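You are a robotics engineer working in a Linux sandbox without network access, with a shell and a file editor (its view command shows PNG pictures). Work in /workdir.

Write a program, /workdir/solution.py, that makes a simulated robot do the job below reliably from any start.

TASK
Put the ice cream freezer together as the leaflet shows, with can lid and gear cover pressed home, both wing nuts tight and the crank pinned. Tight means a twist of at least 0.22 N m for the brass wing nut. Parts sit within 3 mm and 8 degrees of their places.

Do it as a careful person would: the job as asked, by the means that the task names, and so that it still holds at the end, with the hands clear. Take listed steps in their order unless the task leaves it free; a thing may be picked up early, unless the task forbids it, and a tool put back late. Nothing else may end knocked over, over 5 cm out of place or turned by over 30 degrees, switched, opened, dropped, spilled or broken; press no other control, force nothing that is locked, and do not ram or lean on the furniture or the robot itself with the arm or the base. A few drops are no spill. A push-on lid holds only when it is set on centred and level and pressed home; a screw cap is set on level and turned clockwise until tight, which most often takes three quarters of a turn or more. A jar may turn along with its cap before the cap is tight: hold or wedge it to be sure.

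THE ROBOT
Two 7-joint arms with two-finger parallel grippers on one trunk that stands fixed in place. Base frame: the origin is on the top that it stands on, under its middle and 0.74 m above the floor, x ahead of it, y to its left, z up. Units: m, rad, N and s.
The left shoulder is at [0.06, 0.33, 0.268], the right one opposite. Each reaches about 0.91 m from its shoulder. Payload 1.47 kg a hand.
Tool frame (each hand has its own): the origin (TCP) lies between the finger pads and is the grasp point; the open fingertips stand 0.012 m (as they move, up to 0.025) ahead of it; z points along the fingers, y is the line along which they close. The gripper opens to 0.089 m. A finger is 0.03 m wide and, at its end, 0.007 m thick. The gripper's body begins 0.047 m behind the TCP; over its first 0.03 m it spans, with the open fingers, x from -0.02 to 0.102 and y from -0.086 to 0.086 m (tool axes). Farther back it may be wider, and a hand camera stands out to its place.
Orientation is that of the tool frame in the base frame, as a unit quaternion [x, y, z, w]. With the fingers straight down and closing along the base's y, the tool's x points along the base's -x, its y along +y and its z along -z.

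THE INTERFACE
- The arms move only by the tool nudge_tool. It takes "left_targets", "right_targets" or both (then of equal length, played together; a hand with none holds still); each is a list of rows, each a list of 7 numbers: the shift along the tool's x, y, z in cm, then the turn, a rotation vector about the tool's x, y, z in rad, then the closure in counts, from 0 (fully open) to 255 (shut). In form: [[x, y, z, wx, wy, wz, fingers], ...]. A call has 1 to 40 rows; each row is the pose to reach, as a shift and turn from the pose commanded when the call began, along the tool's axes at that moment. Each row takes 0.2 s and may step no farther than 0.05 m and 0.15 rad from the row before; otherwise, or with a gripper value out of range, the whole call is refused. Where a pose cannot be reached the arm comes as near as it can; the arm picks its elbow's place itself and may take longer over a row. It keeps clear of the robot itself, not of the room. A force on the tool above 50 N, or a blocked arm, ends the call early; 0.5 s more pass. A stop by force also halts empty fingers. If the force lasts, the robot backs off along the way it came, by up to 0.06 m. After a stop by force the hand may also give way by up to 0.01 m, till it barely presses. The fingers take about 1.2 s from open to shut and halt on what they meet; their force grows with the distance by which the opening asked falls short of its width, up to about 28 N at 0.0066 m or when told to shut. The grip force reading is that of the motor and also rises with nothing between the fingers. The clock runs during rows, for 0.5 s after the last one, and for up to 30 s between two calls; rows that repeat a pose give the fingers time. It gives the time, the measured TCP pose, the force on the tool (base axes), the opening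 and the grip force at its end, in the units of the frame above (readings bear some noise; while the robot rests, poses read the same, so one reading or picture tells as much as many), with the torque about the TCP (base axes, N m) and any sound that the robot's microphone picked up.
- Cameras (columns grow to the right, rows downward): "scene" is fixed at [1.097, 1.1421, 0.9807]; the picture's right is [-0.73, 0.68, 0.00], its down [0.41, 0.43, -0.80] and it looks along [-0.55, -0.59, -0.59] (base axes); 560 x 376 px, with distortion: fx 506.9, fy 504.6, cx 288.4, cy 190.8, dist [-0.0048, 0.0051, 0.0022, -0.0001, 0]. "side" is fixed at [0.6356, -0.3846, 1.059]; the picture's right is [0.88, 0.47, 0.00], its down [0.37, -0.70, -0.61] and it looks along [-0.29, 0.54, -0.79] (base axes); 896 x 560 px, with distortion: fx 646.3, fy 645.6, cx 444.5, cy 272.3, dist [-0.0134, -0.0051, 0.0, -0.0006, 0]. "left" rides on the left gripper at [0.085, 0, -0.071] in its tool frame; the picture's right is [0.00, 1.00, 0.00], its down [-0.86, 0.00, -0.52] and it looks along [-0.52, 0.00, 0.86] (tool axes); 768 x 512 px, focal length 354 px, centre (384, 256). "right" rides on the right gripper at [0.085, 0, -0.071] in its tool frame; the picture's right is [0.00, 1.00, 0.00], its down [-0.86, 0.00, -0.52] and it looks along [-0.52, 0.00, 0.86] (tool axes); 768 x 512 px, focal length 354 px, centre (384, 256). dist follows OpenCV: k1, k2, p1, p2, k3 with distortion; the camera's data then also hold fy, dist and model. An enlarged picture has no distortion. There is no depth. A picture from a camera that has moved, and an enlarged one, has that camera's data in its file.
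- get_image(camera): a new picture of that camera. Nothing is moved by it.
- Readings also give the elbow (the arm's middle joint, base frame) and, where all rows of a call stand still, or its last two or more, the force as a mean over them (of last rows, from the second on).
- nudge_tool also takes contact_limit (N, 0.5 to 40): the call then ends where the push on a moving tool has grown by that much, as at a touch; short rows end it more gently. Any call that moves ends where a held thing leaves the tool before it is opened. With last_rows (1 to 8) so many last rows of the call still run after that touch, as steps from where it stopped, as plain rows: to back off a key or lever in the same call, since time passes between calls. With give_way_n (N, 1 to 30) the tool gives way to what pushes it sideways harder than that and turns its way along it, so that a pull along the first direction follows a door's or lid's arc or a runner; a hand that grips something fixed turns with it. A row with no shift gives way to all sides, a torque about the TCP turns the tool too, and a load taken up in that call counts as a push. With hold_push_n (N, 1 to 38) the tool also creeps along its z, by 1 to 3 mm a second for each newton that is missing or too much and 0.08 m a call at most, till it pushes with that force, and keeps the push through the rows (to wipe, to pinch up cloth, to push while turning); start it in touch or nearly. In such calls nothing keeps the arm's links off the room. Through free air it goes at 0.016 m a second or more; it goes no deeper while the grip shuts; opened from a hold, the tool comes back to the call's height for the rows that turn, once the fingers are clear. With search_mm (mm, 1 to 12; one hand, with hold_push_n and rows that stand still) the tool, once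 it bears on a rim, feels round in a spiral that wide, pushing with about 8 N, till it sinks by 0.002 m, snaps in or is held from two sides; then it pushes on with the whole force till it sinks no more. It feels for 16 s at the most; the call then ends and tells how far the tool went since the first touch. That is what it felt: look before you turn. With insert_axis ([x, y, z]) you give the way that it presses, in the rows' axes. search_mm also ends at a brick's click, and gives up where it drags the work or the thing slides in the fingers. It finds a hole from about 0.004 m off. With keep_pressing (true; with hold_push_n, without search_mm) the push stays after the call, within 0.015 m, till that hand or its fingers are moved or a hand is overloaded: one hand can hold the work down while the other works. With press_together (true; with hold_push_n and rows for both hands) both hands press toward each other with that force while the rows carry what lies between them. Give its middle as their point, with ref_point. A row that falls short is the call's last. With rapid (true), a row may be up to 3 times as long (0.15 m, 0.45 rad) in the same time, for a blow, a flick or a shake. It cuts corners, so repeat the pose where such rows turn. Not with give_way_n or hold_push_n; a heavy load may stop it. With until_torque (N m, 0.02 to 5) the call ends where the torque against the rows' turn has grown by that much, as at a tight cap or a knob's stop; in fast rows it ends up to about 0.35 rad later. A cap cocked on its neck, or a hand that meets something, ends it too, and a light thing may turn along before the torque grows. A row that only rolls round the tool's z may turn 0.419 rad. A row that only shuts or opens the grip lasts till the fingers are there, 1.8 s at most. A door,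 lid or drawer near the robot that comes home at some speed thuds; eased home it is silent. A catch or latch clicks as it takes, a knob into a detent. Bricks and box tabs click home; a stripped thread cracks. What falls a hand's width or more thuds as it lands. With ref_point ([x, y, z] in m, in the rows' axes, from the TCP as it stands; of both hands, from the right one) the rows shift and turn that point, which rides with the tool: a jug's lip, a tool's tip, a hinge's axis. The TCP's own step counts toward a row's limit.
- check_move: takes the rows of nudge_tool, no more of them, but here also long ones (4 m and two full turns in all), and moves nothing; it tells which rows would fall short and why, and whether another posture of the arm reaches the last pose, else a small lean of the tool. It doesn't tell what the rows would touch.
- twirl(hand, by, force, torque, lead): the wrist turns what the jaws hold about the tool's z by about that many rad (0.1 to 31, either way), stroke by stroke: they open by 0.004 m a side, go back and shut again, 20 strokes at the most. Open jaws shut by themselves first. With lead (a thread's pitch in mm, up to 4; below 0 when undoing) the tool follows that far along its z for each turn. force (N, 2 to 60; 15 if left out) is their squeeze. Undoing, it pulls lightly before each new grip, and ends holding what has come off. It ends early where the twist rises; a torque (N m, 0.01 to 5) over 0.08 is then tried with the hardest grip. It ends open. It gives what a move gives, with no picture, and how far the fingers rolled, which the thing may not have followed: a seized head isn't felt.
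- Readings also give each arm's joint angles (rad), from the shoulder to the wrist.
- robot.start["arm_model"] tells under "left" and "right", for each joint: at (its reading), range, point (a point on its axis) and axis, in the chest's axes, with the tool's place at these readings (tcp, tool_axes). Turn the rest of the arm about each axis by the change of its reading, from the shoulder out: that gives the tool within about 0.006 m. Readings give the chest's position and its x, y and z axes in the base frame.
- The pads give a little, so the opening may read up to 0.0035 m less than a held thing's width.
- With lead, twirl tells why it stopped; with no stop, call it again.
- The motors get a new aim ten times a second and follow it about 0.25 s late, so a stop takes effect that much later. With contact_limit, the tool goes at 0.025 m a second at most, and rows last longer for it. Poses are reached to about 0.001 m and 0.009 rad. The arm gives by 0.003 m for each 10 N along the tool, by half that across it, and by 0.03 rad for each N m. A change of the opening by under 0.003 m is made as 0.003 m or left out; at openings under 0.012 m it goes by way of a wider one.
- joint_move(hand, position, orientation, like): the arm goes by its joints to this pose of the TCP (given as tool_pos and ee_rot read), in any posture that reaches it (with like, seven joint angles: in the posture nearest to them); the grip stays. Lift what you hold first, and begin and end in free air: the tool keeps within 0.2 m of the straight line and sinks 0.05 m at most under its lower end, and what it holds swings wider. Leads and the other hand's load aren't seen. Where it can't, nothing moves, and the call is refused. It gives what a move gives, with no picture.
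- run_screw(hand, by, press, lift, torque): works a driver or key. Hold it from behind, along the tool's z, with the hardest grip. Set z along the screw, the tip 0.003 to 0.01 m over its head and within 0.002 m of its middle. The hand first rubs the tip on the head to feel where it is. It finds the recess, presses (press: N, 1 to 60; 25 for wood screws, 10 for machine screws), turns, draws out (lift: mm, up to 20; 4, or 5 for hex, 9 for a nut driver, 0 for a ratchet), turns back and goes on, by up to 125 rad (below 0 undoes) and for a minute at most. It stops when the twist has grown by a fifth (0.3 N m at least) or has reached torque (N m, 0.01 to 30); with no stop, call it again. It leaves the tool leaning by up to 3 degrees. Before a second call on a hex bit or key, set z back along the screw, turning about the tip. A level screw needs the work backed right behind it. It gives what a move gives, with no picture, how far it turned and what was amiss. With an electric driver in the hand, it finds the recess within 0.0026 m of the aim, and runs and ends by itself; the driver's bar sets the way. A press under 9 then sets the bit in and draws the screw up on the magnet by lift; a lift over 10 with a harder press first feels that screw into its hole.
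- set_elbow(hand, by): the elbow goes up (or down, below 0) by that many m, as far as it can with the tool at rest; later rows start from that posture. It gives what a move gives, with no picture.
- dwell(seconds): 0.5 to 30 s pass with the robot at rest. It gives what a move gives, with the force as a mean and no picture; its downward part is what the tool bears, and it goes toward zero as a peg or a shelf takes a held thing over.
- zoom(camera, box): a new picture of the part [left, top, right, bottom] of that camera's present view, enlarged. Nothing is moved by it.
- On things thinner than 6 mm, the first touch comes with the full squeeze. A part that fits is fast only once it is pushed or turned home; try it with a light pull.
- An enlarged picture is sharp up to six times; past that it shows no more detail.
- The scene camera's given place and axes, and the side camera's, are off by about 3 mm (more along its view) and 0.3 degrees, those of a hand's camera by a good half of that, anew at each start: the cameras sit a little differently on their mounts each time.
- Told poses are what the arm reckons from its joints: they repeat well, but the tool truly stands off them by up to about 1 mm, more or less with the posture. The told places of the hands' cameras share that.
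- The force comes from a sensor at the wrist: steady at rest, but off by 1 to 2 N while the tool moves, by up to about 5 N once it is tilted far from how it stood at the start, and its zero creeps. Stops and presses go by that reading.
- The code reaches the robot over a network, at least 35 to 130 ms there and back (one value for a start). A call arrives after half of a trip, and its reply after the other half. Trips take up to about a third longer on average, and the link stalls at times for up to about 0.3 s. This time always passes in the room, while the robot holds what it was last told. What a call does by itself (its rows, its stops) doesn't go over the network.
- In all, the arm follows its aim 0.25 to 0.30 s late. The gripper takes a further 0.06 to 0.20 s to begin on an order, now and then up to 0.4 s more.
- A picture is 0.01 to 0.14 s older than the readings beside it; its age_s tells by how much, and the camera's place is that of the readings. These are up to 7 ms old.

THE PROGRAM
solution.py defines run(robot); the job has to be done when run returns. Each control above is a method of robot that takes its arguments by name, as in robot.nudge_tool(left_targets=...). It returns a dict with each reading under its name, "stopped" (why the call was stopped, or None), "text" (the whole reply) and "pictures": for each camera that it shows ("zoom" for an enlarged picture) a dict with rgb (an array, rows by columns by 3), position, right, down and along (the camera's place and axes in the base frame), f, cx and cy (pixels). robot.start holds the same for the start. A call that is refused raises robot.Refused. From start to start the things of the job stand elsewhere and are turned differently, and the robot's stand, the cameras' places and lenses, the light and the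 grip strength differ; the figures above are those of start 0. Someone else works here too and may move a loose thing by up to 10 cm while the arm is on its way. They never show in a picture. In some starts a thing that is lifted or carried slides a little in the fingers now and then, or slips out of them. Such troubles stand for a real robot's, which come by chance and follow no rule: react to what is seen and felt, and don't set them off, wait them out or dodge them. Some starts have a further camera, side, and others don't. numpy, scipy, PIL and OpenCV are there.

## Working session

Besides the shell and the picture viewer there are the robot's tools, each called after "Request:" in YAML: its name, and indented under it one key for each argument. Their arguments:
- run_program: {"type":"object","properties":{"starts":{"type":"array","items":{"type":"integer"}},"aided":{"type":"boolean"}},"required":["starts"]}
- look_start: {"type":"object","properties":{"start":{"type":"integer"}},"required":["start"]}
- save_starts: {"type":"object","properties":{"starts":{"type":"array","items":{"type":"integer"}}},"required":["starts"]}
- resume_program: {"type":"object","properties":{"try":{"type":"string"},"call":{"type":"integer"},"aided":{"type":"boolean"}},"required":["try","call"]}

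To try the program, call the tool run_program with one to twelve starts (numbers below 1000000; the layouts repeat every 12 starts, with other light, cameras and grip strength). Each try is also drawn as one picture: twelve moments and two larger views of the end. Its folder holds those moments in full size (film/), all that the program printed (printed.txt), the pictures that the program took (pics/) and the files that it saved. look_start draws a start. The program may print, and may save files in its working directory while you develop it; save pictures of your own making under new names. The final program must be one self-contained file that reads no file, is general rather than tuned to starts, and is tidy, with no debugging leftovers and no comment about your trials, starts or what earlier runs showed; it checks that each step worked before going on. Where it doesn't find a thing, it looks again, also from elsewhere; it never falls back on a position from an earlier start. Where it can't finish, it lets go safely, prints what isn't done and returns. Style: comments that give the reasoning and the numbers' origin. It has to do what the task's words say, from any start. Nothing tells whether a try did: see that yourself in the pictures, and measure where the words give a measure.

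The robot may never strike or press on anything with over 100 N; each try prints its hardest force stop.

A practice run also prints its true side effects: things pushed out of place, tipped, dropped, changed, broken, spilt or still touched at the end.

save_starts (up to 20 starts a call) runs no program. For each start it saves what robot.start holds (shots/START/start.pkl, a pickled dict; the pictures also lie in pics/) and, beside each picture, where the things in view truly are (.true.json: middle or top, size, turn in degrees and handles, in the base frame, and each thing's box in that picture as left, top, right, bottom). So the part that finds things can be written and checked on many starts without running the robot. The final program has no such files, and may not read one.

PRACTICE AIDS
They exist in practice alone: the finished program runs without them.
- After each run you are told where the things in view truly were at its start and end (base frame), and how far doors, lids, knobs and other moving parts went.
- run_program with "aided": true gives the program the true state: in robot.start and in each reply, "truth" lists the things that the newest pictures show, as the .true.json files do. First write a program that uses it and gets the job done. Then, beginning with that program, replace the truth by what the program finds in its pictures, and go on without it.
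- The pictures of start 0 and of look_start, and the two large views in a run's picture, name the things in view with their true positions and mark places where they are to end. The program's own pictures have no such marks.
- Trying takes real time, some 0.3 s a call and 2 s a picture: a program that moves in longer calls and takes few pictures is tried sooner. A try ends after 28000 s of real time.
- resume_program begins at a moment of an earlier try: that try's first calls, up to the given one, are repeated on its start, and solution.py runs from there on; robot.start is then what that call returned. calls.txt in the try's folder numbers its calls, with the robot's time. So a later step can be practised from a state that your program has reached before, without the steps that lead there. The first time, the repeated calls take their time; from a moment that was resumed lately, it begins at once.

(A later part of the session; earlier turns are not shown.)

```bash
cd /workdir && cat src/h_job.py
```

```text
# ---------------------------------------------------------------------------
# The job
# ---------------------------------------------------------------------------

# Points on the table and camera places from which each hand sees its half of the reachable table.
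LOOKOUTS = {'right': [((.33, -.1), (.4, -.17, .55)), ((.15, .1), (.24, .05, .55)), ((.38, .2), (.45, .15, .58))],
            'left': [((.45, .42), (.45, .42, .52)), ((.22, .62), (.28, .64, .5))]}


class Job:
    def __init__(self, robot):
        self.robot, self.state = robot, robot.start
        self.moved = False                  # whether the last call moved an arm
        self.snaps = 0                      # how many push fits were heard to go home
        self.places = {}                    # the poses of the things
        self.lost = {}                      # the last poses of things that have to be looked for
        self.assembly = ['tub']             # the tub and what is fitted to it
        self.failures = []                  # arms with the tool poses at which something went wrong
        self.table = None                   # its four sides
        self.walls = [(EX, -.14)]           # until they are known, nothing low goes far behind the feet
        self.home = self.stand = None       # where the tub was found, and where it stands for the work
        self.arms = self.left, self.right = Arm(self, 'left'), Arm(self, 'right')
        self.left.other, self.right.other = self.right, self.left

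    def call(self, name, **arguments):
        try:
            reply = getattr(self.robot, name)(**arguments)
        except self.robot.Refused as refusal:
            raise Trouble(f'the robot refuses a call: {refusal}') from None
        if 'left_tool_pos' in reply:
            self.state = reply
        self.moved = name in ('joint_move', 'nudge_tool')
        self.snaps += any(row.startswith('heard') and 'snap' in row for row in reply['text'].splitlines())
        return reply

    # -- what is known of the scene ----------------------------------------

    def note(self, name, T):
        """Note a thing's pose. What is fitted together moves along, level."""
        if name in self.assembly and name in self.places:
            before = self.places[name]
            step = np.r_[T[:3, 3] - before[:3, 3], rotvec(T @ inv(before)) * EZ]
            for other in self.assembly:
                self.places[other] = displaced(self.places[other], step, before[:3, 3])
        # A round part that has fallen over is reckoned with its x side up, as its grips are.
        if PARTS[name].twins is ROUND and abs(T[2, 2]) < .9:
            T = T @ turn(EZ * math.atan2(T[2, 1], T[2, 0]))
        self.places[name] = T

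    def note_table(self, table):
        """The table stands in a corner of the railing, with its back and its left end against it."""
        feet = np.array([arm.chain.foot for arm in self.arms])
        # Its sides are measured to 0.015 m, but none can be under an arm's foot.
        self.walls = [(side[:3], min(side[3] + .015, (feet @ side[:3]).min() - .07)) for side in table[[0, 3]]]
        self.table = table

    def inward(self, name, points):
        """For a part at points, the shifts that leave it 0.05 m of table on all sides to roll on."""
        return np.clip(SHAPES[name].radius + .05 - inside(self.table, points), 0, None) @ self.table[:, :3]

    def openness(self, name, points):
        """How good points on the table are for a part to wait at: clear of things and in easy reach (-9: not at all)."""
        things = np.concatenate([apply(T, SHAPES[other].cloud()[0][::5]) for other, T in self.places.items()
                                 if other != name] + [TRUNK[:5, :3]]) * (1, 1, 0)
        free = cKDTree(things).query(points)[0] - SHAPES[name].radius
        reach = np.min([norm(points - arm.chain.foot) for arm in self.arms], 0)
        merit = np.minimum(free, .1) - .5 * np.clip(np.abs(reach - .38) - .08, 0, 1)
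        return np.where((free > .02) & (reach > .2) & (norm(self.inward(name, points)) == 0), merit, -9)

    def spots(self, name, near, count=5):
        """The best open spots near a point."""
        grid = np.mgrid[-.2:.9:.02, -.6:.9:.02, 0:1].reshape(3, -1).T
        merit = self.openness(name, grid) - .12 * norm(grid - near)
        spots = []
        while len(spots) < count and merit.max() > -9:
            spots.append(grid[merit.argmax()])
            merit[norm(grid - spots[-1]) < .12] = -9
        return spots

    def off_seat(self, name, T):
        """How far a part at T is before its seat along its way in, how far beside that way, and how far askew."""
        part = PARTS[name]
        T, middle = inv(self.places[part.base]) @ T, SHAPES[name].middle
        off, way = apply(T, middle) - apply(part.seats[0], middle), unit(part.way_in)
        askew = norm(rotvec(T)) if len(part.seats) == 1 else math.acos(np.clip(T[2, 2], -1, 1))
        return off @ way, norm(np.cross(off, way)), askew

    def seated(self, name):
        """Whether a part sits in its place. Fully in, it has a mm of play; the rest is for the measure's errors."""
        short, beside, askew = self.off_seat(name, self.places[name])
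        return abs(short) < .0025 and beside < .0035 and askew < 6 * DEG

    def way_out(self, name, T):
        """The shift that frees a part at T: up from the table, or back out of its seat."""
        part = PARTS[name]
        if part.base in self.places:
            short, beside, _ = self.off_seat(name, T)
            if beside < .02 and -.01 < short < norm(part.way_in):
                return self.places[part.base][:3, :3] @ (part.way_in - short * unit(part.way_in))
        return .04 * EZ

    def choose_rests(self, swing=0.0):
        """Waiting postures: upper arm upright, hand high on the arm's own side.

        The shoulders bulge on one side. The left one's bulge points off the tub; swing turns them further.
        """
        for arm in self.arms:
            mirror = arm.chain.mirror
            out = heading(self.table[0, :3]) - mirror * 60 * DEG if arm is self.left else -30 * DEG
            shoulder = heading(self.places['tub'][:3, 3] - arm.chain.foot) - 10 * DEG if arm is self.left else out
            for angle in (shoulder, shoulder + swing):
                rest = np.array([mirror * angle, -.15, mirror * (out - angle), 1.6, 0, 1.5, 0])
                if angle == shoulder or (abs(rest[2]) < 2.9 and arm.room().arm_gap(rest[None])[0] > .005):
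                    arm.rest = rest

    def park(self, arm):
        if np.abs(arm.joints - arm.rest).max() > .15:
            arm.travel(arm.rest)

    # -- finding things ----------------------------------------------------

    def fixed_views(self):
        """Enlarged quarters of the fixed cameras' pictures; unlike the whole ones they are undistorted."""
        views = []
        for camera in sorted(set(self.robot.start['pictures']) - {'left', 'right'}):
            height, width = self.robot.start['pictures'][camera]['rgb'].shape[:2]
            for u, v in ((0, 0), (.45, 0), (0, .45), (.45, .45)):
                window = [int(x) for x in (u * width, v * height, (u + .55) * width, (v + .55) * height)]
                view = View(self.call('zoom', camera=camera, box=window)['pictures']['zoom'])
                # From over a metre away, 3 mm and 0.3 degrees put things some 8 mm off.
                view.robot, view.trust = np.r_[TRUNK, self.left.body(), self.right.body()], .2
                views.append(view)
        return views

    def face(self, arm, point, eye):
        """Bring the hand's camera to eye, looking at point; returns whether the arm can get there."""
        along = unit(np.subtract(point, eye))
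        camera = move(*eye) @ turn(np.cross(-EZ, along) / np.sinc(math.acos(-along[2]) / math.pi)) @ turn(EX * math.pi)
        room = arm.room() if arm.held else arm.room().holding(OPEN)
        tools = [camera @ roll @ inv(arm.mount) for roll in turns(8)]
        found = [room.postures([tool], arm.joints) for tool in tools if room.hand_gap([tool])[0] > .03]
        for _, posture, _ in sorted(filter(None, found), key=FIRST)[:2]:
            if arm.room().route(arm.joints, posture):
                arm.travel(posture)
                if not arm.held and arm.width < OPEN - .003:
                    arm.jaws(OPEN)
                return True
        return False

    def look_round(self, arm):
        return [arm.picture() for point, eye in LOOKOUTS[arm.side] if self.face(arm, (*point, 0), eye)]

    def candidates(self, name, views, low=(-.2, -.6), high=(.9, .9), level=0.0, doubt=1.0):
        """Where the views show a thing that rests at the height level, the likeliest pose first.

        With a doubt under 1, finds pass that only a closer look can settle.
        """
        shape, part = SHAPES[name], PARTS[name]
        own = (self.assembly if name in self.assembly else [name]) + [arm.held for arm in self.arms]
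        things = [(SHAPES[other], T) for other, T in self.places.items() if other not in own]
        taken = [apply(T, other.middle) for other, T in things if other.radius < .07] + [9 * EZ]
        rests = [move(z=self.places[name][2, 3])] if name in self.assembly[1:] else part.rests
        shift, rated, unmasked = max(shape.radius / 22, .004), [], views
        views, spread = [view.among(things) for view in views], (shift, shift, .001, .01, .01, .08)
        if level:                           # what has fallen onto the tub lies on rims and brackets of several heights
            rests, spread = perches(name, level), (shift, shift, .007, .12, .12, .08)
        # The leaflet stands before the white railing, from which only its print tells it.
        table, check = (self.table, printed) if name == 'leaflet' else (None, painted)
        for score, T in search(shape, rests, part.twins, unmasked if level else views, low, high, table):
            if score > doubt * LEAST[name] and norm(apply(T, shape.middle) - taken).min() > .02:
                some = clearest(shape, T, views, 3)
                T, quality = fit(shape, T, some, spread, count=120)
                paint = max(check(shape, T, some), check(shape, T, views))      # glare may bleach the nearest
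                if some and quality.mean() > .25 and (paint > .45 * doubt or name == 'block'):
                    rated.append((score / 2 + quality.mean() + paint, T))
        poses = [T for _, T in sorted(rated, key=FIRST, reverse=True)]
        if name == 'tub':                   # only its pad tells its two ways round apart
            poses = [max((T @ twin for twin in turns(2)), key=lambda T: painted(Shape(('steel', PAD)), T, views)) for T in poses]
        return poses

    def detect(self, name, views, *area, **options):
        """Search the views for a thing and note its place; returns whether it was found."""
        for T in self.candidates(name, views, *area, **options):
            self.note(name, T)
            return True
        return False

    def survey(self):
        """Find the things, and draw the tub away from the left arm before that arm stirs."""
        for arm in self.arms:
            arm.calibrate()
        views = self.fixed_views() + [arm.picture() for arm in self.arms] + self.look_round(self.right)
        self.note_table(table_sides(views))
        for name in LEAST:
            self.detect(name, views)
        if 'tub' not in self.places:
            self.find('tub')
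        views = [view.among([(SHAPES['tub'], self.places['tub'])]) for view in views]
        self.home, self.stand = self.places['tub'], self.tub_move()
        self.slide_tub([self.right])
        self.choose_rests()
        self.park(self.right)
        views += self.look_round(self.left)
        self.note_table(table_sides(views))
        # With all views the search is made afresh; a first find stays only if its place is left over.
        first, self.places = self.places, {'tub': self.places['tub']}
        for name in list(LEAST)[1:]:
            self.detect(name, views)
        for name, T in first.items():
            if name not in self.places and all(norm(T[:3, 3] - U[:3, 3]) > .025 for U in self.places.values()):
                self.places[name] = T
        self.lost = {name: None for name in ORDER if name not in self.places}

    def find(self, name):
        """Look for a thing in its seat if it was over that, round its last place, then all over the table."""
        last = self.lost.get(name)
        near = last is not None and (self.find_in_seat(name, last) or self.find_near(name, last))
        if not near and not self.find_anywhere(name):
            raise Impasse(f'the {name} is not to be seen')
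        self.lost.pop(name, None)

    def find_lost(self, *names):
        for name in [name for name in self.lost if name in names]:
            self.find(name)

    def landmark(self):
        """The thing that best tells where the freezer stands: the frame hides much of the tub."""
        return 'frame' if 'frame' in self.assembly else 'tub'

    def by_distance(self, point):
        return sorted(self.arms, key=lambda arm: norm(arm.pose[:3, 3] - point))

    def over_tub(self, T):
        """Whether something at T is where it may touch the tub's top or fall onto it."""
        return T[2, 3] > .02 and norm(T[:2, 3] - self.places['tub'][:2, 3]) < .2

    def find_in_seat(self, name, last):
        part = PARTS[name]
        if name in self.assembly:
            return self.examine(name, [last])
        if part.base not in self.assembly or not self.over_tub(last):
            return False
        seats = part.seats[:max(len(part.seats) // len(part.twins), 1)]
        return self.examine(name, [self.places[part.base] @ move(*unit(part.way_in) * short) @ T
                                   for T in seats for short in (0, min(part.entry, .008))])

    def find_near(self, name, last):
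        """Look from more and more sides; what is moved by a hand or falls mostly stays within 0.2 m."""
        middle, views = apply(last, SHAPES[name].middle) * (1, 1, 0), []
        levels = [0, RIM] if name not in self.assembly and self.over_tub(last) else [0]
        height = .36 + (RIM if name in self.assembly else SHAPES[name].middle[2] + levels[-1] / 2)
        for arm in self.by_distance(middle):
            self.park(arm.other)
            for side in (0, -EX, -EY, EX, EY):
                if self.face(arm, middle, middle + .13 * side + height * EZ):
                    views.append(arm.picture())
                    for level in levels if len(views) > 1 else ():
                        found = self.candidates(name, views[-3:], middle - .2, middle + .2, level)
                        if found and self.examine(name, found[:1]):
                            return True
        return False

    def find_anywhere(self, name):
        views = self.fixed_views()
        for arm in self.arms:
            self.park(arm.other)
            views += self.look_round(arm)
        tried = []
        for T in self.candidates(name, views, doubt=.7):
            if len(tried) < 4 and all(norm(T[:3, 3] - U[:3, 3]) > SHAPES[name].radius for U in tried):
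                if self.examine(name, [T]):
                    return True
                tried.append(T)
        return False

    def close_views(self, name, T):
        """An arm and its two close views of a thing at T, from different sides."""
        shape = SHAPES[name]
        middle = apply(T, shape.middle)
        open_side = heading(middle - self.places.get('tub', T)[:3, 3])
        for arm in self.by_distance(middle):
            self.park(arm.other)
            views = []
            for side in (30, -30, 90, -90, 150, -150):
                eye = middle + (.17 + 1.2 * shape.radius) * unit(.45 * turn(EZ * (open_side + side * DEG))[:3, 0] + EZ)
                if len(views) < 2 and self.face(arm, middle, eye):
                    views.append(self.snap(arm, apply(T, shape.corners), .025))
            if views:
                break
        return arm, views

    def examine(self, name, guesses):
        """Look closely whether a thing lies as one of the guesses has it, and note how; returns whether it does."""
        arm, views = self.close_views(name, guesses[0])
        if views and name not in self.assembly and abs(lowest(name, guesses[0])) < .003:
            middle = apply(guesses[0], SHAPES[name].middle)
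            guesses = guesses + self.candidates(name, [view for view, _ in views], middle - .025, middle + .025)[:1]
        T, quality = max((self.refine(arm, name, T, views, .003) for T in guesses), key=lambda found: found[1])
        if quality > max(proof(name), .4):
            self.note(name, T)
        return quality > max(proof(name), .4)

    # -- making room -------------------------------------------------------

    def slide_tub(self, arms):
        """Slide the tub by its rim to where it should stand for the work."""
        for _ in range(3):
            now = self.places['tub']
            planner = Planner(self, 'tub')
            both = [[planner.take(arm, grip, T) for T in (now, self.stand)] for arm in arms for grip in planner.part.grips]
            visit = best(a._replace(cost=a.cost + b.cost) for a, b in both if a and b)
            if visit is None or np.allclose(now, self.stand, atol=.005):
                return
            try:
                arm = visit.arm
                if arm.other in arms:
                    self.park(arm.other)
                self.fetch('tub', visit)
                arm.glide(self.stand @ inv(arm.hold), step=.004, spin=.03, contact_limit=25)
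                self.release(arm, visit.grip.spare)
                self.locate(arm, self.landmark(), .005)
                return
            except Trouble as trouble:
                self.recover(trouble)
                self.find_lost(*self.assembly)
                if norm(self.places['tub'][:3, 3] - now[:3, 3]) > .05:      # then it was not the robot's doing
                    self.home, self.stand = self.places['tub'], self.tub_move()

    def mind_tub(self):
        """The light tub creeps under the work; slide it back before it is out of place."""
        off, crept = inv(self.home) @ self.places['tub'], inv(self.stand) @ self.places['tub']
        if (norm(off[:3, 3]) > .046 or norm(rotvec(off)) > 25 * DEG) and norm(crept[:3, 3]) < .05:
            self.slide_tub(self.arms)

    def tub_move(self):
        """Where the tub should stand so that the shoulders and a turning hand clear its studs.

        The shoulder's bulge sweeps 0.135 m round the foot at a wing nut's height, and the wings
        add 0.024 m. The move stays within the 0.05 m and 30 degrees that count as in place.
        """
        tub, feet = self.places['tub'], np.array([arm.chain.foot for arm in self.arms])
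        others = {name: apply(T, SHAPES[name].cloud()[0]) for name, T in self.places.items() if name != 'tub'}
        points = np.concatenate([*others.values(), [9 * EX]])
        # The tub's wall widens by 1 in 15 from a radius of 0.083 m.
        walls = .083 + points[:, 2] / 15
        handles = np.array([apply(T, PARTS[name].grips[0].pose[:3, 3] if name == 'dasher' else SHAPES[name].middle)
                            for name, T in self.places.items() if name in ORDER] + [9 * EX])

        def rate(step, spin):
            T = move(*step) @ tub @ turn(EZ * spin)
            gaps = [(norm((points - tub[:3, 3] - share * step)[:, :2]) - walls).min() for share in (0, .5, 1)]
            ends = apply(T, [(-.106, 0, 0), (.106, 0, 0), (0, .14, 0)])
            tight = np.clip((.168, .168, .19) - norm(ends[:, None] - feet).min(1), 0, 1).sum()
            crowded = np.clip(.17 - norm((handles - T[:3, 3])[:, :2]), 0, 1)
            effort = .05 * norm(step) + .01 * abs(spin) + .008 * bool(norm(step) or spin)
            return tight + 6 * crowded @ crowded + effort + (min(gaps) < min(.008, gaps[0])), T

        rated = [rate(size * T[:3, 0], spin * DEG) for size in (0, .015, .03, .04) for T in turns(18 if size else 1)
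                 for spin in (0, -10, 10, -20, 20)]
        goals = [T for cost, T in sorted(rated, key=FIRST)[:30] if cost < 1]
        return next((T for T in goals if self.nuts_in_reach(T)), goals[0])

    def nuts_in_reach(self, tub):
        """Whether a hand could turn each of the nuts, were the tub at that pose."""
        trial = copy.copy(self)
        trial.places = {name: T for name, T in self.places.items() if name not in ORDER}
        trial.places.update(tub=tub, frame=tub @ PARTS['frame'].seats[0])
        trial.arms = trial.left, trial.right = copy.copy(self.left), copy.copy(self.right)
        for arm, other in zip(trial.arms, trial.arms[::-1]):
            arm.job, arm.other = trial, other
        trial.choose_rests()
        return all(any(Planner(trial, name).seat(arm, PARTS[name].grips[0]) for arm in trial.arms) for name in NUTS)
```

```bash
cd /workdir && cat src/i_work.py
```

```text
    # -- measuring ---------------------------------------------------------

    def measure(self, arm, name, guess, views, spread, **options):
        """Fit a standing thing's shape to views (each with the tool's pose); returns its pose and the fit's quality."""
        T, quality = fit(SHAPES[name], guess, [view.among(arm.things(tool, name)) for view, tool in views], spread, **options)
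        return T, quality.max(initial=0)

    def snap(self, arm, points, rim=.006):
        """A view for measuring, with the tool's pose. After a move the arm settles by another half mm."""
        if self.moved:
            self.call('dwell', seconds=.5)
        return arm.picture(points, rim), arm.pose

    def refine(self, arm, name, guess, views, shift):
        """Measure a thing that may be off by shift; returns its pose and the fit's quality."""
        if abs(lowest(name, guess)) < .003:
            guess = resting(name, guess)[0]
        spin = 1e-4 if PARTS[name].twins is ROUND and guess[2, 2] > .9 else .06
        T, quality = self.measure(arm, name, guess, views, (shift, shift, .0007, .01, .01, spin))
        if quality < .6 and name not in self.assembly:      # it may have rocked over, or lean on something
            tilted, better = self.measure(arm, name, guess, views, (shift, shift, .003, .17, .17, 2 * spin))
            if better > quality + .12:
                return tilted, better
        return T, quality

    def locate(self, arm, name, shift=.003):
        """Measure a standing thing from where the hand is."""
        view = self.snap(arm, apply(self.places[name], SHAPES[name].corners), .003 + 3 * shift)
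        T, quality = self.refine(arm, name, self.places[name], [view], shift)
        if quality < proof(name):
            raise Lost(name)
        self.note(name, T)

    def inspect(self, arm):
        """Measure how the held part sits between the fingers; returns whether it could be made out."""
        name, shape, tool, pads = arm.held, SHAPES[arm.held], arm.pose, .01 * EZ
        # It can swing about the pads, and slide between them along its weight or against a push.
        y = tool[:3, 1]
        across = unit(np.cross(y, EZ + .01 * tool[:3, 2]))
        axes = np.c_[across, y, np.cross(across, y)]

        def rate(hold, view, slide, swing, doubt):
            spread = max(slide / 4, .0006), .0005, slide, .02, swing, .02
            T, quality = fit(shape, tool @ hold, [view.among(arm.things(tool, name))], spread,
                             axes=axes, pivot=apply(inv(hold), pads))
            return quality[0] - doubt, inv(tool) @ T

        # Most often it has hardly stirred; a slide or a swing has to earn belief by a better fit.
        view = arm.picture(apply(tool @ arm.hold, shape.corners))
        rated = [rate(arm.hold, view, .0006, .015, 0), rate(arm.hold, view, .004, .08, .06)]
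        if max(rated, key=FIRST)[0] < .42:
            view = arm.picture()
            for swung in sorted(np.arange(-1.6, 1.61, .16), key=abs):
                rated.append(rate(displaced(arm.hold, np.r_[0, 0, 0, swung * EY], pads), view, .004, .08, .1))
                if rated[-1][0] > .45:
                    break
            rated.append(rate(max(rated, key=FIRST)[1], view, .003, .05, .08))
        quality, hold = max(rated, key=FIRST)
        if quality > .25:
            arm.hold = hold
        return quality > .25

    def check_hold(self, arm):
        """Look at the held part, and give up the plan for it if it has swung or cannot be made out."""
        before = arm.hold
        if not self.inspect(arm) and arm.grip.final:
            arm.grip = replace(arm.grip, final=False)
            raise Trouble(f'the {arm.held} cannot be made out in the hand')
        if norm(rotvec(inv(before) @ arm.hold)) > 10 * DEG:
            arm.swings += 1
            raise Trouble(f'the {arm.held} has swung in the fingers')

    def vantages(self, arm, name, marks):
        """Two poses near the tool's from which the camera sees the marks well, and from different sides."""
        start, room = arm.aim, arm.room()
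        points = np.concatenate(marks)
        options = []
        for tilt in (0, -.5, .5):           # a hand that leans far has to be righted for the look
            if tilt and max(option[0] for option in options) > .15:
                break
            for shift in np.mgrid[-2:3, -2:3, 0:2].reshape(3, -1).T * .04:
                tool = move(*shift) @ start @ turn(EY * tilt)
                view = arm.view(tool)
                seen = view.sees(points, arm.things(tool, None))
                rays = points - view.eye
                options.append((np.mean(seen * np.minimum(.13 / norm(rays), 1)) - .3 * norm(shift), unit(rays), tool))
        chosen = []
        for _ in range(2):
            def merit(option):
                apart = norm(np.cross(option[1], chosen[0][1])).mean() if chosen else 1
                return option[0] * min(apart, .5)
            for option in sorted(options, key=merit, reverse=True)[:25]:
                way = [chosen[0][2] if chosen else start, option[2], start]
                if (room.hand_gap(line(way, .015, .1)).min() > min(.008, room.hand_gap([start])[0] - .002)
                        and room.postures([start] + way, arm.joints, arm.joints)):
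                    chosen.append(option)
                    break
            if not chosen:
                return [start]
        return [option[2] for option in chosen]

    def sight(self, arm, name, marks, more=()):
        """Measure a fitted thing round its marks with this arm, so that the arm's own errors cancel."""
        start = arm.aim
        groups = [apply(self.places[name], mark) for mark in marks] + list(more)
        views = []
        for tool in self.vantages(arm, name, groups):
            arm.glide(tool)
            views += [self.snap(arm, group) for group in groups if arm.view(tool).sees(group, arm.things(tool, None)).mean() > .2]
        arm.glide(start)
        spin = 1e-4 if PARTS[name].twins is ROUND else .02
        for shift in (.002, .006):
            T, quality = self.measure(arm, name, self.places[name], views, (shift, shift, .001, .003, .003, spin),
                                      pivot=np.concatenate(marks).mean(0))
            if quality > proof(name) or not views:   # out of this hand's view, it is taken as it was last seen
                self.note(name, T)
                return views
        raise Lost(name)

    # -- handling ----------------------------------------------------------

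    def close_in(self, name, visit):
        """Bring the open hand round a thing as the visit plans it, with two looks on the way."""
        arm, grip = visit.arm, visit.grip
        relative = inv(unrolled(name, self.places[name])) @ visit.tool
        arm.jaws(grip.width + grip.spare)
        arm.travel(visit.posture)
        self.locate(arm, name, .005)
        tool, room = unrolled(name, self.places[name]) @ relative, arm.room([name])
        if (norm(np.cross(tool[:3, 1], visit.tool[:3, 1])) > .2 or room.hand_gap([tool], -.002)[0] < 0
                or not room.postures([arm.pose, tool], arm.joints, arm.joints)):
            raise Trouble(f'the {name} lies otherwise than was thought')
        arm.glide(tool @ move(z=-.035))
        self.locate(arm, name)
        tool = unrolled(name, self.places[name]) @ relative
        # The fingertips keep 1 mm off the table, but a nut's lower wing may end 4 mm over it and needs their all.
        height = Room.height(hand_balls(grip.width), tool)
        tool = move(z=-height if lying_nut(name, self.places[name]) else max(.001 - height, 0)) @ tool
        arm.glide(tool, step=.004, contact_limit=6)
        if norm(arm.pose[:3, 3] - tool[:3, 3]) > .003:
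            raise Trouble(f'the fingers meet something beside the {name}')

    def fetch(self, name, visit):
        """Take a thing in the visit's grip."""
        arm, grip = visit.arm, visit.grip
        self.failures.append((arm, visit.tool))             # until it has worked
        self.close_in(name, visit)
        # Asking for 9 mm less gives the full squeeze, and fingers that miss do not ride up on the thing.
        arm.jaws(grip.width - .009 if grip.width > .025 else 0)
        if not -.0045 < arm.width - grip.width < .003:
            arm.jaws(grip.width + grip.spare)
            raise Trouble(f'the fingers miss the {name}')
        arm.closure = counts(0)
        arm.held, arm.hold, arm.grip, arm.source = name, inv(arm.pose) @ self.places[name], grip, self.places[name]
        arm.swings = 0
        self.failures.pop()

    def dislodge(self, name):
        """Draw a part that no hand can take as it lies along the table into the open; returns whether it could."""
        way = Planner(self, name).drag()
        if way:
            _, visit, shift = way
            arm = visit.arm
            self.park(arm.other)
            self.failures.append((arm, visit.tool))
            self.close_in(name, visit)
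            start = arm.pose
            arm.jaws(0)
            arm.glide(move(*shift + .002 * EZ) @ arm.aim, step=.005, contact_limit=12)
            self.places[name] = arm.pose @ inv(start) @ self.places[name]
            arm.jaws(visit.grip.width + visit.grip.spare)
            arm.glide(arm.aim @ move(z=-BACK), step=.01)
        return bool(way)

    def lift(self, arm):
        arm.glide(move(*self.way_out(arm.held, arm.source)) @ arm.aim, step=.01)
        self.inspect(arm)
        if arm.held == 'dasher' and arm.grip.final:
            self.upend(arm)

    def upend(self, arm):
        """Stand the dasher on end over the place where it lay, so that it hangs from the fingers on its way."""
        T, room = arm.aim @ arm.hold, arm.room()
        toward, floor = -unit(T[:3, 2] * (1, 1, 0)), lowest('dasher', T)
        for shift in (.09, 0, .18):         # from the hand staying over its place to the foot doing so
            way = [displaced(T, np.r_[shift * (1 - math.cos(angle)) * toward, angle * np.cross(EZ, toward)], arm.aim[:3, 3])
                   for angle in np.linspace(0, math.acos(T[2, 2]), 13)]
            tools = [move(z=floor - lowest('dasher', U)) @ U @ inv(arm.hold) for U in way]
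            if room.hand_gap(tools).min() > .008 and room.postures(tools, arm.joints, arm.joints):
                arm.glide(*tools[1:], spin=.08)
                return

    def release(self, arm, spare):
        """Open the fingers by spare and draw them back."""
        self.note(arm.held, arm.pose @ arm.hold)
        arm.held = None
        arm.jaws(arm.grip.width + spare)
        arm.glide(arm.aim @ move(z=-.02), step=.005)
        arm.glide(arm.aim @ move(z=.02 - BACK))

    def sags(self, arm):
        """Whether the hand holds the frame too weakly to keep it level. Other parts come to hang as they are fitted."""
        return arm.held == 'frame' and arm.swings > 1

    def as_held(self, arm):
        """The grip as it is now. A frame that sags has to go back to the table, which turns it level again."""
        return replace(arm.grip, final=False) if self.sags(arm) else replace(arm.grip, pose=inv(arm.hold), cost=0)

    def lay(self, arm, stop=None):
        """Set the held part down on the table, at the pose stop if it can be done as it is held."""
        name, grip = arm.held, self.as_held(arm)
        planner = Planner(self, name)
        if stop is None or not planner.lay(arm, grip, stop):
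            stop = planner.put_by(arm, grip)
        visit = planner.lay(arm, grip, stop)
        goal = visit.tool @ arm.hold
        self.failures.append((arm, visit.tool))             # until it has worked
        arm.travel(visit.posture)
        self.failures.pop()
        if not self.sags(arm):
            self.check_hold(arm)
        tool = goal @ inv(arm.hold)
        if not arm.glide(move(z=.006) @ tool, step=.005, contact_limit=8)['stopped']:
            arm.glide(move(z=-.003) @ tool, step=.001, contact_limit=3)
        self.release(arm, grip.spare)
        self.places[name] = stop
        self.locate(arm, name)

    def recover(self, trouble):
        """After a trouble, mark what is lost, and draw the hands back from whatever they are near."""
        print(f'{trouble}; trying again')
        if isinstance(trouble, Lost):
            if trouble.name not in self.assembly:
                self.lost[trouble.name] = self.places.pop(trouble.name)
            if trouble.name in self.assembly or self.over_tub(self.lost[trouble.name]):
                self.lost = {self.landmark(): self.places[self.landmark()], **self.lost}
        for arm in self.arms:
            back = [arm.pose, arm.pose @ move(z=-.05)]
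            room = arm.room()
            try:
                if arm.held and room.hand_gap(back[:1])[0] < .008:
                    arm.glide(move(*self.way_out(arm.held, arm.pose @ arm.hold)) @ arm.pose, step=.004, contact_limit=15)
                elif not arm.held and room.hand_gap(back[:1])[0] < .04 and room.hand_gap(back[1:])[0] > 0:
                    arm.glide(back[1], step=.01, contact_limit=15)
            except Lost as loss:
                self.recover(loss)
```

```bash
cd /workdir && cat src/g_plan.py src/e_hand.py
```

```text
# ---------------------------------------------------------------------------
# Planning: which hand takes a part how, and where it changes its grip
# ---------------------------------------------------------------------------

BACK = .07          # from this far behind a grip the camera has it in the middle of its picture

# One arm's visit to a pose of the part: from posture, the tool goes straight to tool.
Visit = namedtuple('Visit', 'cost arm grip posture tool')


def best(visits):
    return min(filter(None, visits), key=lambda visit: visit.cost, default=None)


def cheapest(ways):
    return min(ways, key=FIRST, default=None)


class Planner:
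    """Plans the moves of one part among the things as they stand now."""

    def __init__(self, job, name):
        self.job, self.name = job, name
        self.part, self.shape = PARTS[name], SHAPES[name]
        self.rooms = {arm: arm.room([name], parked=True) for arm in job.arms}
        self.known = {}

    def _visit(self, arm, grip, tool, spare, way_in, picking, least=.0005, stroke=0.0):
        """The empty hand comes or goes along its own z, the full one along way_in, at least least off all things."""
        room = self.rooms[arm]
        empty = [tool @ move(z=-BACK), tool]
        full = [tool, move(*way_in) @ tool]
        turning = [tool @ turn(EZ * stroke * share) for share in (0, .5, 1)] if stroke else [tool]
        shut = room.holding(grip.width)
        if shut.hand_gap([tool], -.001 if picking else -.002)[0] < 0:
            return None
        # The table's height is known better than any thing's place, hence 0.012 m to its credit.
        wide = room.holding(grip.width + spare)
        gap = min(wide.hand_gap(line(empty, .012, 1) + line(turning, 1, .3), -.012).min(),
                  shut.hand_gap(line(full, .012, 1), -.012).min())
        if gap < least:
            return None
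        poses = empty + full[1:] if picking else full[::-1] + turning[1:] + [turning[-1] @ move(z=-.05)]
        found = wide.postures(poses, arm.joints)
        if found is None:
            return None
        # What has gone wrong before is tried again only for want of anything else.
        failures = sum(arm is other and norm(rotvec(inv(tool) @ T)) < .3 and norm(tool[:3, 3] - T[:3, 3]) < .03
                       for other, T in self.job.failures)
        # An upper arm that leans far back swings the shoulder to and fro beside the tub with every stroke.
        swaying = max(-1.1 - found[2][1], 0) if stroke else 0
        cost = found[0] + grip.cost + 3 * max(1 - gap / .012, 0) ** 2 + 10 * (failures + swaying)
        return Visit(cost, arm, grip, found[1], tool)

    def take(self, arm, grip, T):
        way_out, T = self.job.way_out(self.name, T), unrolled(self.name, T)
        return best(self._visit(arm, grip, T @ twin @ grip.pose, grip.spare, way_out, True) for twin in self.part.twins)

    def _eased(self, T, grip):
        """The tool's pose for letting go of the part at T. With a flat hand, one that rights itself is left tilted."""
        tool = T @ grip.pose
        lean = math.acos(np.clip(-tool[2, 2], -1, 1))
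        if T[2, 2] < .99 or lean < 55 * DEG:
            return tool
        away = unit(tool[:3, 2] * (1, 1, 0))
        corners = apply(T, self.shape.corners)
        foot = ((corners[corners[:, 2] < .001] - T[:3, 3]) @ away).max()
        tilt = min(self.part.rights * DEG, lean - 40 * DEG)
        return displaced(tool, np.r_[0, 0, 0, tilt * np.cross(EZ, away)], T[:3, 3] + foot * away)

    def lay(self, arm, grip, T):
        """Setting the part down on the table at T."""
        room = self.rooms[arm].holding(grip.width, self.shape, inv(grip.pose))
        tools = [self._eased(T @ twin, grip) for twin in self.part.twins[::6 if self.part.twins is ROUND else 1]]
        return best(self._visit(arm, grip, tool, grip.spare, .04 * EZ, False, least=.008)
                    for tool in tools if room.hand_gap([tool], -1)[0] > .008)

    def seat(self, arm, grip):
        """Fitting the part."""
        base = self.job.places[self.part.base]
        stroke = math.pi if self.name in NUTS else 0.0
        return best(self._visit(arm, grip, base @ T @ grip.pose, .003, base[:3, :3] @ self.part.way_in, False, stroke=stroke)
                    for T in self.part.seats)

    def _once(self, method, *arguments):
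        key = method, *(x.tobytes() if isinstance(x, np.ndarray) else x for x in arguments)
            self.known[key] = method(*arguments)

    def stops(self, T):
        """Poses on the table at which the part may wait for a new grip: where it lay, at T, then on open spots."""
        here = apply(T, self.shape.middle) * (1, 1, 0)
        here += self.job.inward(self.name, here)            # what falls off the table is gone for good
        poses = [yaw @ move(*-apply(rest, self.shape.middle) * (1, 1, 0)) @ rest for yaw in turns(12) for rest in self.part.rests]
        poses.sort(key=lambda pose: norm(rotvec(pose @ inv(T))))
        return [move(*spot) @ pose for spot in [here] + self.job.spots(self.name, here) for pose in poses]

    def hops(self, T, count):
        """The cheapest way found from T to the seat in count hops: (cost, first take, its end), or None."""
        pairs = [(arm, grip) for arm in self.job.arms for grip in self.part.grips]
        if count > 1:
            return self.relay(list(filter(None, (self._once(self.take, *pair, T) for pair in pairs))), count)
        ends = filter(None, (self._once(self.seat, arm, grip) for arm, grip in pairs if grip.final))
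        both = [(self._once(self.take, end.arm, end.grip, T), end) for end in ends]
        return cheapest((take.cost + end.cost, take, None) for take, end in both if take)

    def relay(self, takes, count):
        """The same for a way that begins with one of the takes and ends its first hop on the table."""
        ways, takes = [], sorted(takes, key=lambda take: take.cost)[:8]
        for stop in self.waiting if takes else ():
            for take in takes:
                end = self._once(self.lay, take.arm, take.grip, stop)
                rest = end and self._once(self.hops, stop, count - 1)
                if rest:
                    # The grips that cannot fit the part are the least secure, so their ways should be short.
                    far = norm(end.tool[:3, 3] - take.tool[:3, 3]) + .15 * norm(rotvec(inv(end.tool) @ take.tool))
                    ways.append((take.cost + end.cost + rest[0] + 6 * far, take, stop))
                if end:
                    break
            if len(ways) >= (8 if count == self.depth else 2):
                break
        return cheapest(ways)

    def plan(self):
        """The first hop of a good way: its cost, how to take the part, and where to set it down (None: its seat)."""
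        T, ways = self.job.places[self.name], []
        self.waiting = self.stops(T)
        if any(self._once(self.seat, arm, grip) for arm in self.job.arms for grip in self.part.grips if grip.final):
            for self.depth in (1, 2, 3):
                ways += filter(None, [self.hops(T, self.depth)])
                if ways and cheapest(ways)[0] < 5 * self.depth + 6:
                    break
        return cheapest(ways)

    def put_by(self, arm, grip):
        """Where to set down the part that arm holds in this grip: best where it can go on from, else anywhere."""
        self.waiting = self.stops(arm.source)
        for self.depth in (2, 3):
            way = self.relay([Visit(0, arm, grip, arm.joints, arm.pose)], self.depth)
            if way:
                return way[2]
        # Failing that it is let go leaning, with the hand as much more upright as it takes.
        for share in (0, .25, .5, .75, 1):
            for stop in self.waiting:
                fingers = (stop @ grip.pose)[:3, 2]
                spin = share * math.acos(np.clip(-fingers[2], -1, 1)) * unit(np.cross(EZ, fingers))
                T = resting(self.name, displaced(stop, np.r_[0, 0, 0, spin], apply(stop, self.shape.middle)))[0]
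                if self.lay(arm, grip, T):
                    return T
        raise Trouble(f'the {self.name} cannot be set down as it is held')

    def rough_grips(self, T):
        """Grips from all sides, low over the table, on whatever of the part at T then lies between the pads."""
        points = apply(T, self.shape.cloud()[0])
        low = points[points[:, 2] < .025]
        cells = np.unique(np.round((low - apply(T, self.shape.middle))[:, :2] / .04), axis=0, return_inverse=True)[1]
        for cell in set(cells.ravel()):
            point = move(*low[cells.ravel() == cell].mean(0)[:2], .008)
            for grip in (grip for yaw in range(0, 360, 30) for grip in cornered(point, yaw, [0, 30, 55], 20, 7)):
                x, y, z = apply(inv(grip.pose), points).T
                y = y[(np.abs(x) < .013) & (np.abs(y) < .05) & (-.01 < z) & (z < fingertip(.02) - .002)]
                if len(y) > 10 and np.ptp(y) < OPEN - .015:
                    tool = grip.pose @ move(y=(y.min() + y.max()) / 2)
                    yield Grip(inv(T) @ tool, np.ptp(y), .014, False, 30 / len(y))

    def drag(self):
        """How to draw the part into the open in a rough grip: (cost, visit, shift), or None."""
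        T, ways = self.job.places[self.name], []
        shifts = np.array([U[:3, 0] * size for U in turns(12) for size in (.05, .1)])
        merits = self.job.openness(self.name, apply(T, self.shape.middle) * (1, 1, 0) + shifts)
        rough = list(self.rough_grips(T))
        for arm in self.job.arms:
            whole = arm.room(parked=True)
            takes = [self._visit(arm, grip, T @ grip.pose, grip.spare, .002 * EZ, True) for grip in rough
                     if whole.holding(grip.width + grip.spare).hand_gap([T @ grip.pose], -1)[0] > .002]
            for take in sorted(filter(None, takes), key=FIRST)[:6]:
                room = self.rooms[arm].holding(take.grip.width, self.shape, inv(take.grip.pose))
                least = min(room.hand_gap([take.tool], -1)[0] - .001, .004)
                for k in np.argsort(-merits)[:np.sum(merits > -9)]:
                    end = move(*shifts[k]) @ take.tool
                    poses = [take.tool @ move(z=-BACK), take.tool, end, end @ move(z=-BACK)]
                    if (room.hand_gap(line(poses[1:], .01, 1), -1).min() > least
                            and room.postures(poses, take.posture, take.posture)):
                        ways.append((take.cost - 100 * merits[k], take, shifts[k]))
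                        break
        return cheapest(ways)


# ---------------------------------------------------------------------------
# Moving and looking
# ---------------------------------------------------------------------------

def counts(width):
    """The closure for an opening, from the gripper's own readings."""
    return float(np.interp(width, (0, .0187, .030, .0439, .0668, OPEN), (255, 201, 169, 128, 64, 0)))


class Arm:
    """One arm with its hand and camera."""

    def __init__(self, job, side):
        self.job, self.side = job, side
        self.chain = Chain(job.robot.start, side)
        self.other = None
        self.aim = self.pose                # the pose last commanded: rows count from it
        self.closure = counts(self.width)
        self.mount = MOUNT
        self.held = None                    # name of the part in the hand
        self.hold = None                    # its pose in the tool frame
        self.grip = None                    # the grip by which it was taken
        self.source = None                  # where it was taken from
        self.swings = 0                     # how often it has swung in the fingers since
        self.rest = self.joints             # the posture in which it waits for the other arm

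    def read(self, name):
        return np.array(self.job.state[f'{self.side}_{name}'])

    @property
    def pose(self):
        T = move(*self.read('tool_pos'))
        T[:3, :3] = Rotation.from_quat(self.read('ee_rot')).as_matrix()
        return T

    @property
    def joints(self):
        return self.read('joint angles')

    @property
    def width(self):
        return min(max(float(self.read('width')), 0), OPEN)

    @property
    def force(self):
        return self.read('wrist_force')

    @property
    def twist(self):
        """The torque on the hand about the upright: positive where it turns something clockwise."""
        return self.read('ft_torque')[2]

    def swept(self, yaw):
        """How far the downright hand has turned clockwise since its x pointed to yaw."""
        return (yaw - heading(self.aim[:3, 0]) + 1) % (2 * math.pi) - 1

    def room(self, without=(), parked=False):
        """The room for the hand as it is; parked counts on the other arm being parked."""
        things = [(SHAPES[name], T) for name, T in self.job.places.items() if name not in (*without, self.held)]
        room = Room(self, things, self.other.rest if parked else self.other.joints)
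        return room.holding(self.width, SHAPES.get(self.held), self.hold)

    def _settle(self, aim):
        """Note what is commanded now: aim, unless the tool has ended clearly elsewhere."""
        off = inv(aim) @ self.pose
        # The arm gives by 0.3 mm for each N, and by 0.03 rad for each N m.
        near = (norm(off[:3, 3]) < .0025 + .00035 * norm(self.force)
                and norm(rotvec(off)) < .025 + .035 * norm(self.read('ft_torque')))
        self.aim = aim if near else self.pose

    def _check_load(self):
        if self.held and self.width < self.grip.width - .0045:
            name, self.held = self.held, None
            self.job.places[name] = self.pose @ self.hold
            raise Lost(name)

    def play(self, poses, **options):
        """Go through poses, one row each; returns the reply."""
        for first in range(0, len(poses), 40):
            steps = [inv(self.aim) @ T for T in poses[first:first + 40]]
            rows = [[*map(float, T[:3, 3] * 100), *map(float, rotvec(T)), self.closure] for T in steps]
            reply = self.job.call('nudge_tool', **{f'{self.side}_targets': rows}, **options)
            if reply['stopped'] or 'hold_push_n' in options:
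                self.aim = self.pose
                break
            self._settle(poses[first:first + 40][-1])
        self._check_load()
        return reply

    def glide(self, *goals, step=.03, spin=.12, **options):
        """Go straight through the goals, in rows of at most step (m) and spin (rad)."""
        return self.play(line([self.aim, *goals], min(step, .015) if self.held else step, spin), **options)

    def jaws(self, width):
        self.closure = counts(width)
        if self.play([self.aim])['stopped']:    # as when a part settles between the pads
            self.play([self.aim])

    def travel(self, goal):
        """Bring the arm to the posture goal through free air."""
        for attempt in range(8):
            # The robot may settle on a neighbouring posture; asking a third time would not change that.
            if attempt > 1 and norm(self.pose[:3, 3] - self.chain.pose(goal)[:3, 3]) < .005:
                return
            way = self.room().route(self.joints, goal)
            if way is None:
                raise Trouble(f'the {self.side} arm finds no free way')
            if all((self._carry if self.held else self.swing)(a, b) for a, b in zip(way, way[1:])):
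                return
        raise Trouble(f'the {self.side} arm does not get where it should')

    def swing(self, a, b):
        """One straight way in joint space, in pieces that the robot takes as they are."""
        T = self.chain.pose(b)
        path = self.chain.balls(np.linspace(a, b, 9))[1][:, :3, 3]
        bow = norm(path - np.linspace(path[0], path[-1], 9)).max()
        if bow > .1 or path[:, 2].min() < path[[0, -1], 2].min() - .025:
            return self.swing(a, (a + b) / 2) and self.swing((a + b) / 2, b)
        reply = self.job.call('joint_move', hand=self.side, position=T[:3, 3].tolist(), like=b.tolist(),
                              orientation=Rotation.from_matrix(T[:3, :3]).as_quat().tolist())
        self._settle(T)
        self._check_load()
        if reply['stopped']:
            raise Trouble(f'the {self.side} arm was stopped on its way: {reply["stopped"]}')
        return np.abs(self.joints - b).max() < .15

    def _carry(self, a, b):
        """The same way with a load: slowly, by rows. These let the elbow drift, so it is set right now and then."""
        tools = self.chain.balls(np.linspace(a, b, 21))[1]
        pace = max(max(norm(B[:3, 3] - A[:3, 3]) / .018, norm(rotvec(inv(A) @ B)) / .08) for A, B in zip(tools, tools[1:]))
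        way = np.linspace(a, b, int(max(20 * pace, np.abs(b - a).max() / .1)) + 2)[1:]
        rows, posture, off = [], self.joints, 0
        for k, planned in enumerate(way, 1):
            rows.append(self.chain.pose(planned))
            posture = self.chain.solve(rows[-1], posture[None], 6)[0][0]
            if k == len(way) or np.abs(posture - planned - off).max() > .15:
                if self.play(rows)['stopped']:
                    raise Trouble(f'the {self.side} arm was stopped on its way')
                if np.abs(self.joints - planned).max() > .05 and not self.swing(self.joints, planned):
                    if np.abs(self.joints - planned).max() > .35 or self.room().arm_gap(self.joints[None])[0] < .01:
                        return False
                rows, posture, off = [], self.joints, self.joints - planned
        return True

    def picture(self, points=None, rim=.006):
        """A view from the hand camera; given points, one enlarged to show them and a rim round them."""
        if points is None:
            picture = self.job.call('get_image', camera=self.side)['pictures'][self.side]
        else:
            lens = self.job.robot.start['pictures'][self.side]
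            size = np.array(lens['rgb'].shape[1::-1])
            p = apply(inv(self.pose @ self.mount), np.atleast_2d(points))
            depth = np.maximum(p[:, 2:], .03)
            pixels, extra = lens['f'] * p[:, :2] / depth + (lens['cx'], lens['cy']), lens['f'] * rim / depth
            low, high = np.clip((pixels - extra).min(0), 0, size), np.clip((pixels + extra).max(0), 0, size)
            half = size / 2 * np.clip(((high - low) / size).max(), 1 / 6, 1)
            if half[0] > .45 * size[0]:
                return self.picture()
            middle = np.clip((low + high) / 2, half, size - half)
            window = [int(round(x)) for x in (*(middle - half), *(middle + half))]
            picture = self.job.call('zoom', camera=self.side, box=window)['pictures']['zoom']
        return self.view(self.pose, picture)

    def view(self, tool, picture=None):
        """The camera's view with the tool at a pose; without a picture it only tells what would be seen."""
        view = View(picture or self.job.robot.start['pictures'][self.side], tool @ self.mount)
        view.blockers = [(hand_shape(round(self.width, 3)), tool)]
        view.robot = np.r_[TRUNK, self.other.body(), self.body()[:len(self.chain.link)][self.chain.link < 5]]
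        return view

    def body(self):
        """The arm and its hand as balls."""
        hand = hand_balls(self.width)
        return np.r_[np.c_[self.chain.balls(self.joints[None])[0][0], self.chain.radii],
                     np.c_[apply(self.pose, hand[:, :3]), hand[:, 3]]]

    def things(self, tool, without):
        """The shapes and poses of all things but one, with the tool at a pose."""
        places = {**self.job.places, **({self.held: tool @ self.hold} if self.held else {})}
        return [(SHAPES[name], T) for name, T in places.items() if name != without]

    def calibrate(self):
        """Find how the camera truly sits on the hand from the outline of the open fingers."""
        fingers = FingerLines()
        views = [self.picture(apply(self.pose, lines.reshape(-1, 3))) for lines in (fingers.ends[:4], fingers.ends[4:])]
        for view in views:
            view.place(self.mount)
            view.blockers, view.robot = [], view.robot[:0]
        # The mount is off by some 1 mm across the view, 2 mm along it and 2 mrad.
        T, quality = fit(fingers, np.eye(4), views, (.0012, .0012, .0025, .002, .002, .002), axes=MOUNT[:3, :3])
        if quality.mean() > .5:
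            self.mount = inv(T) @ self.mount
        return quality.mean() > .5
```

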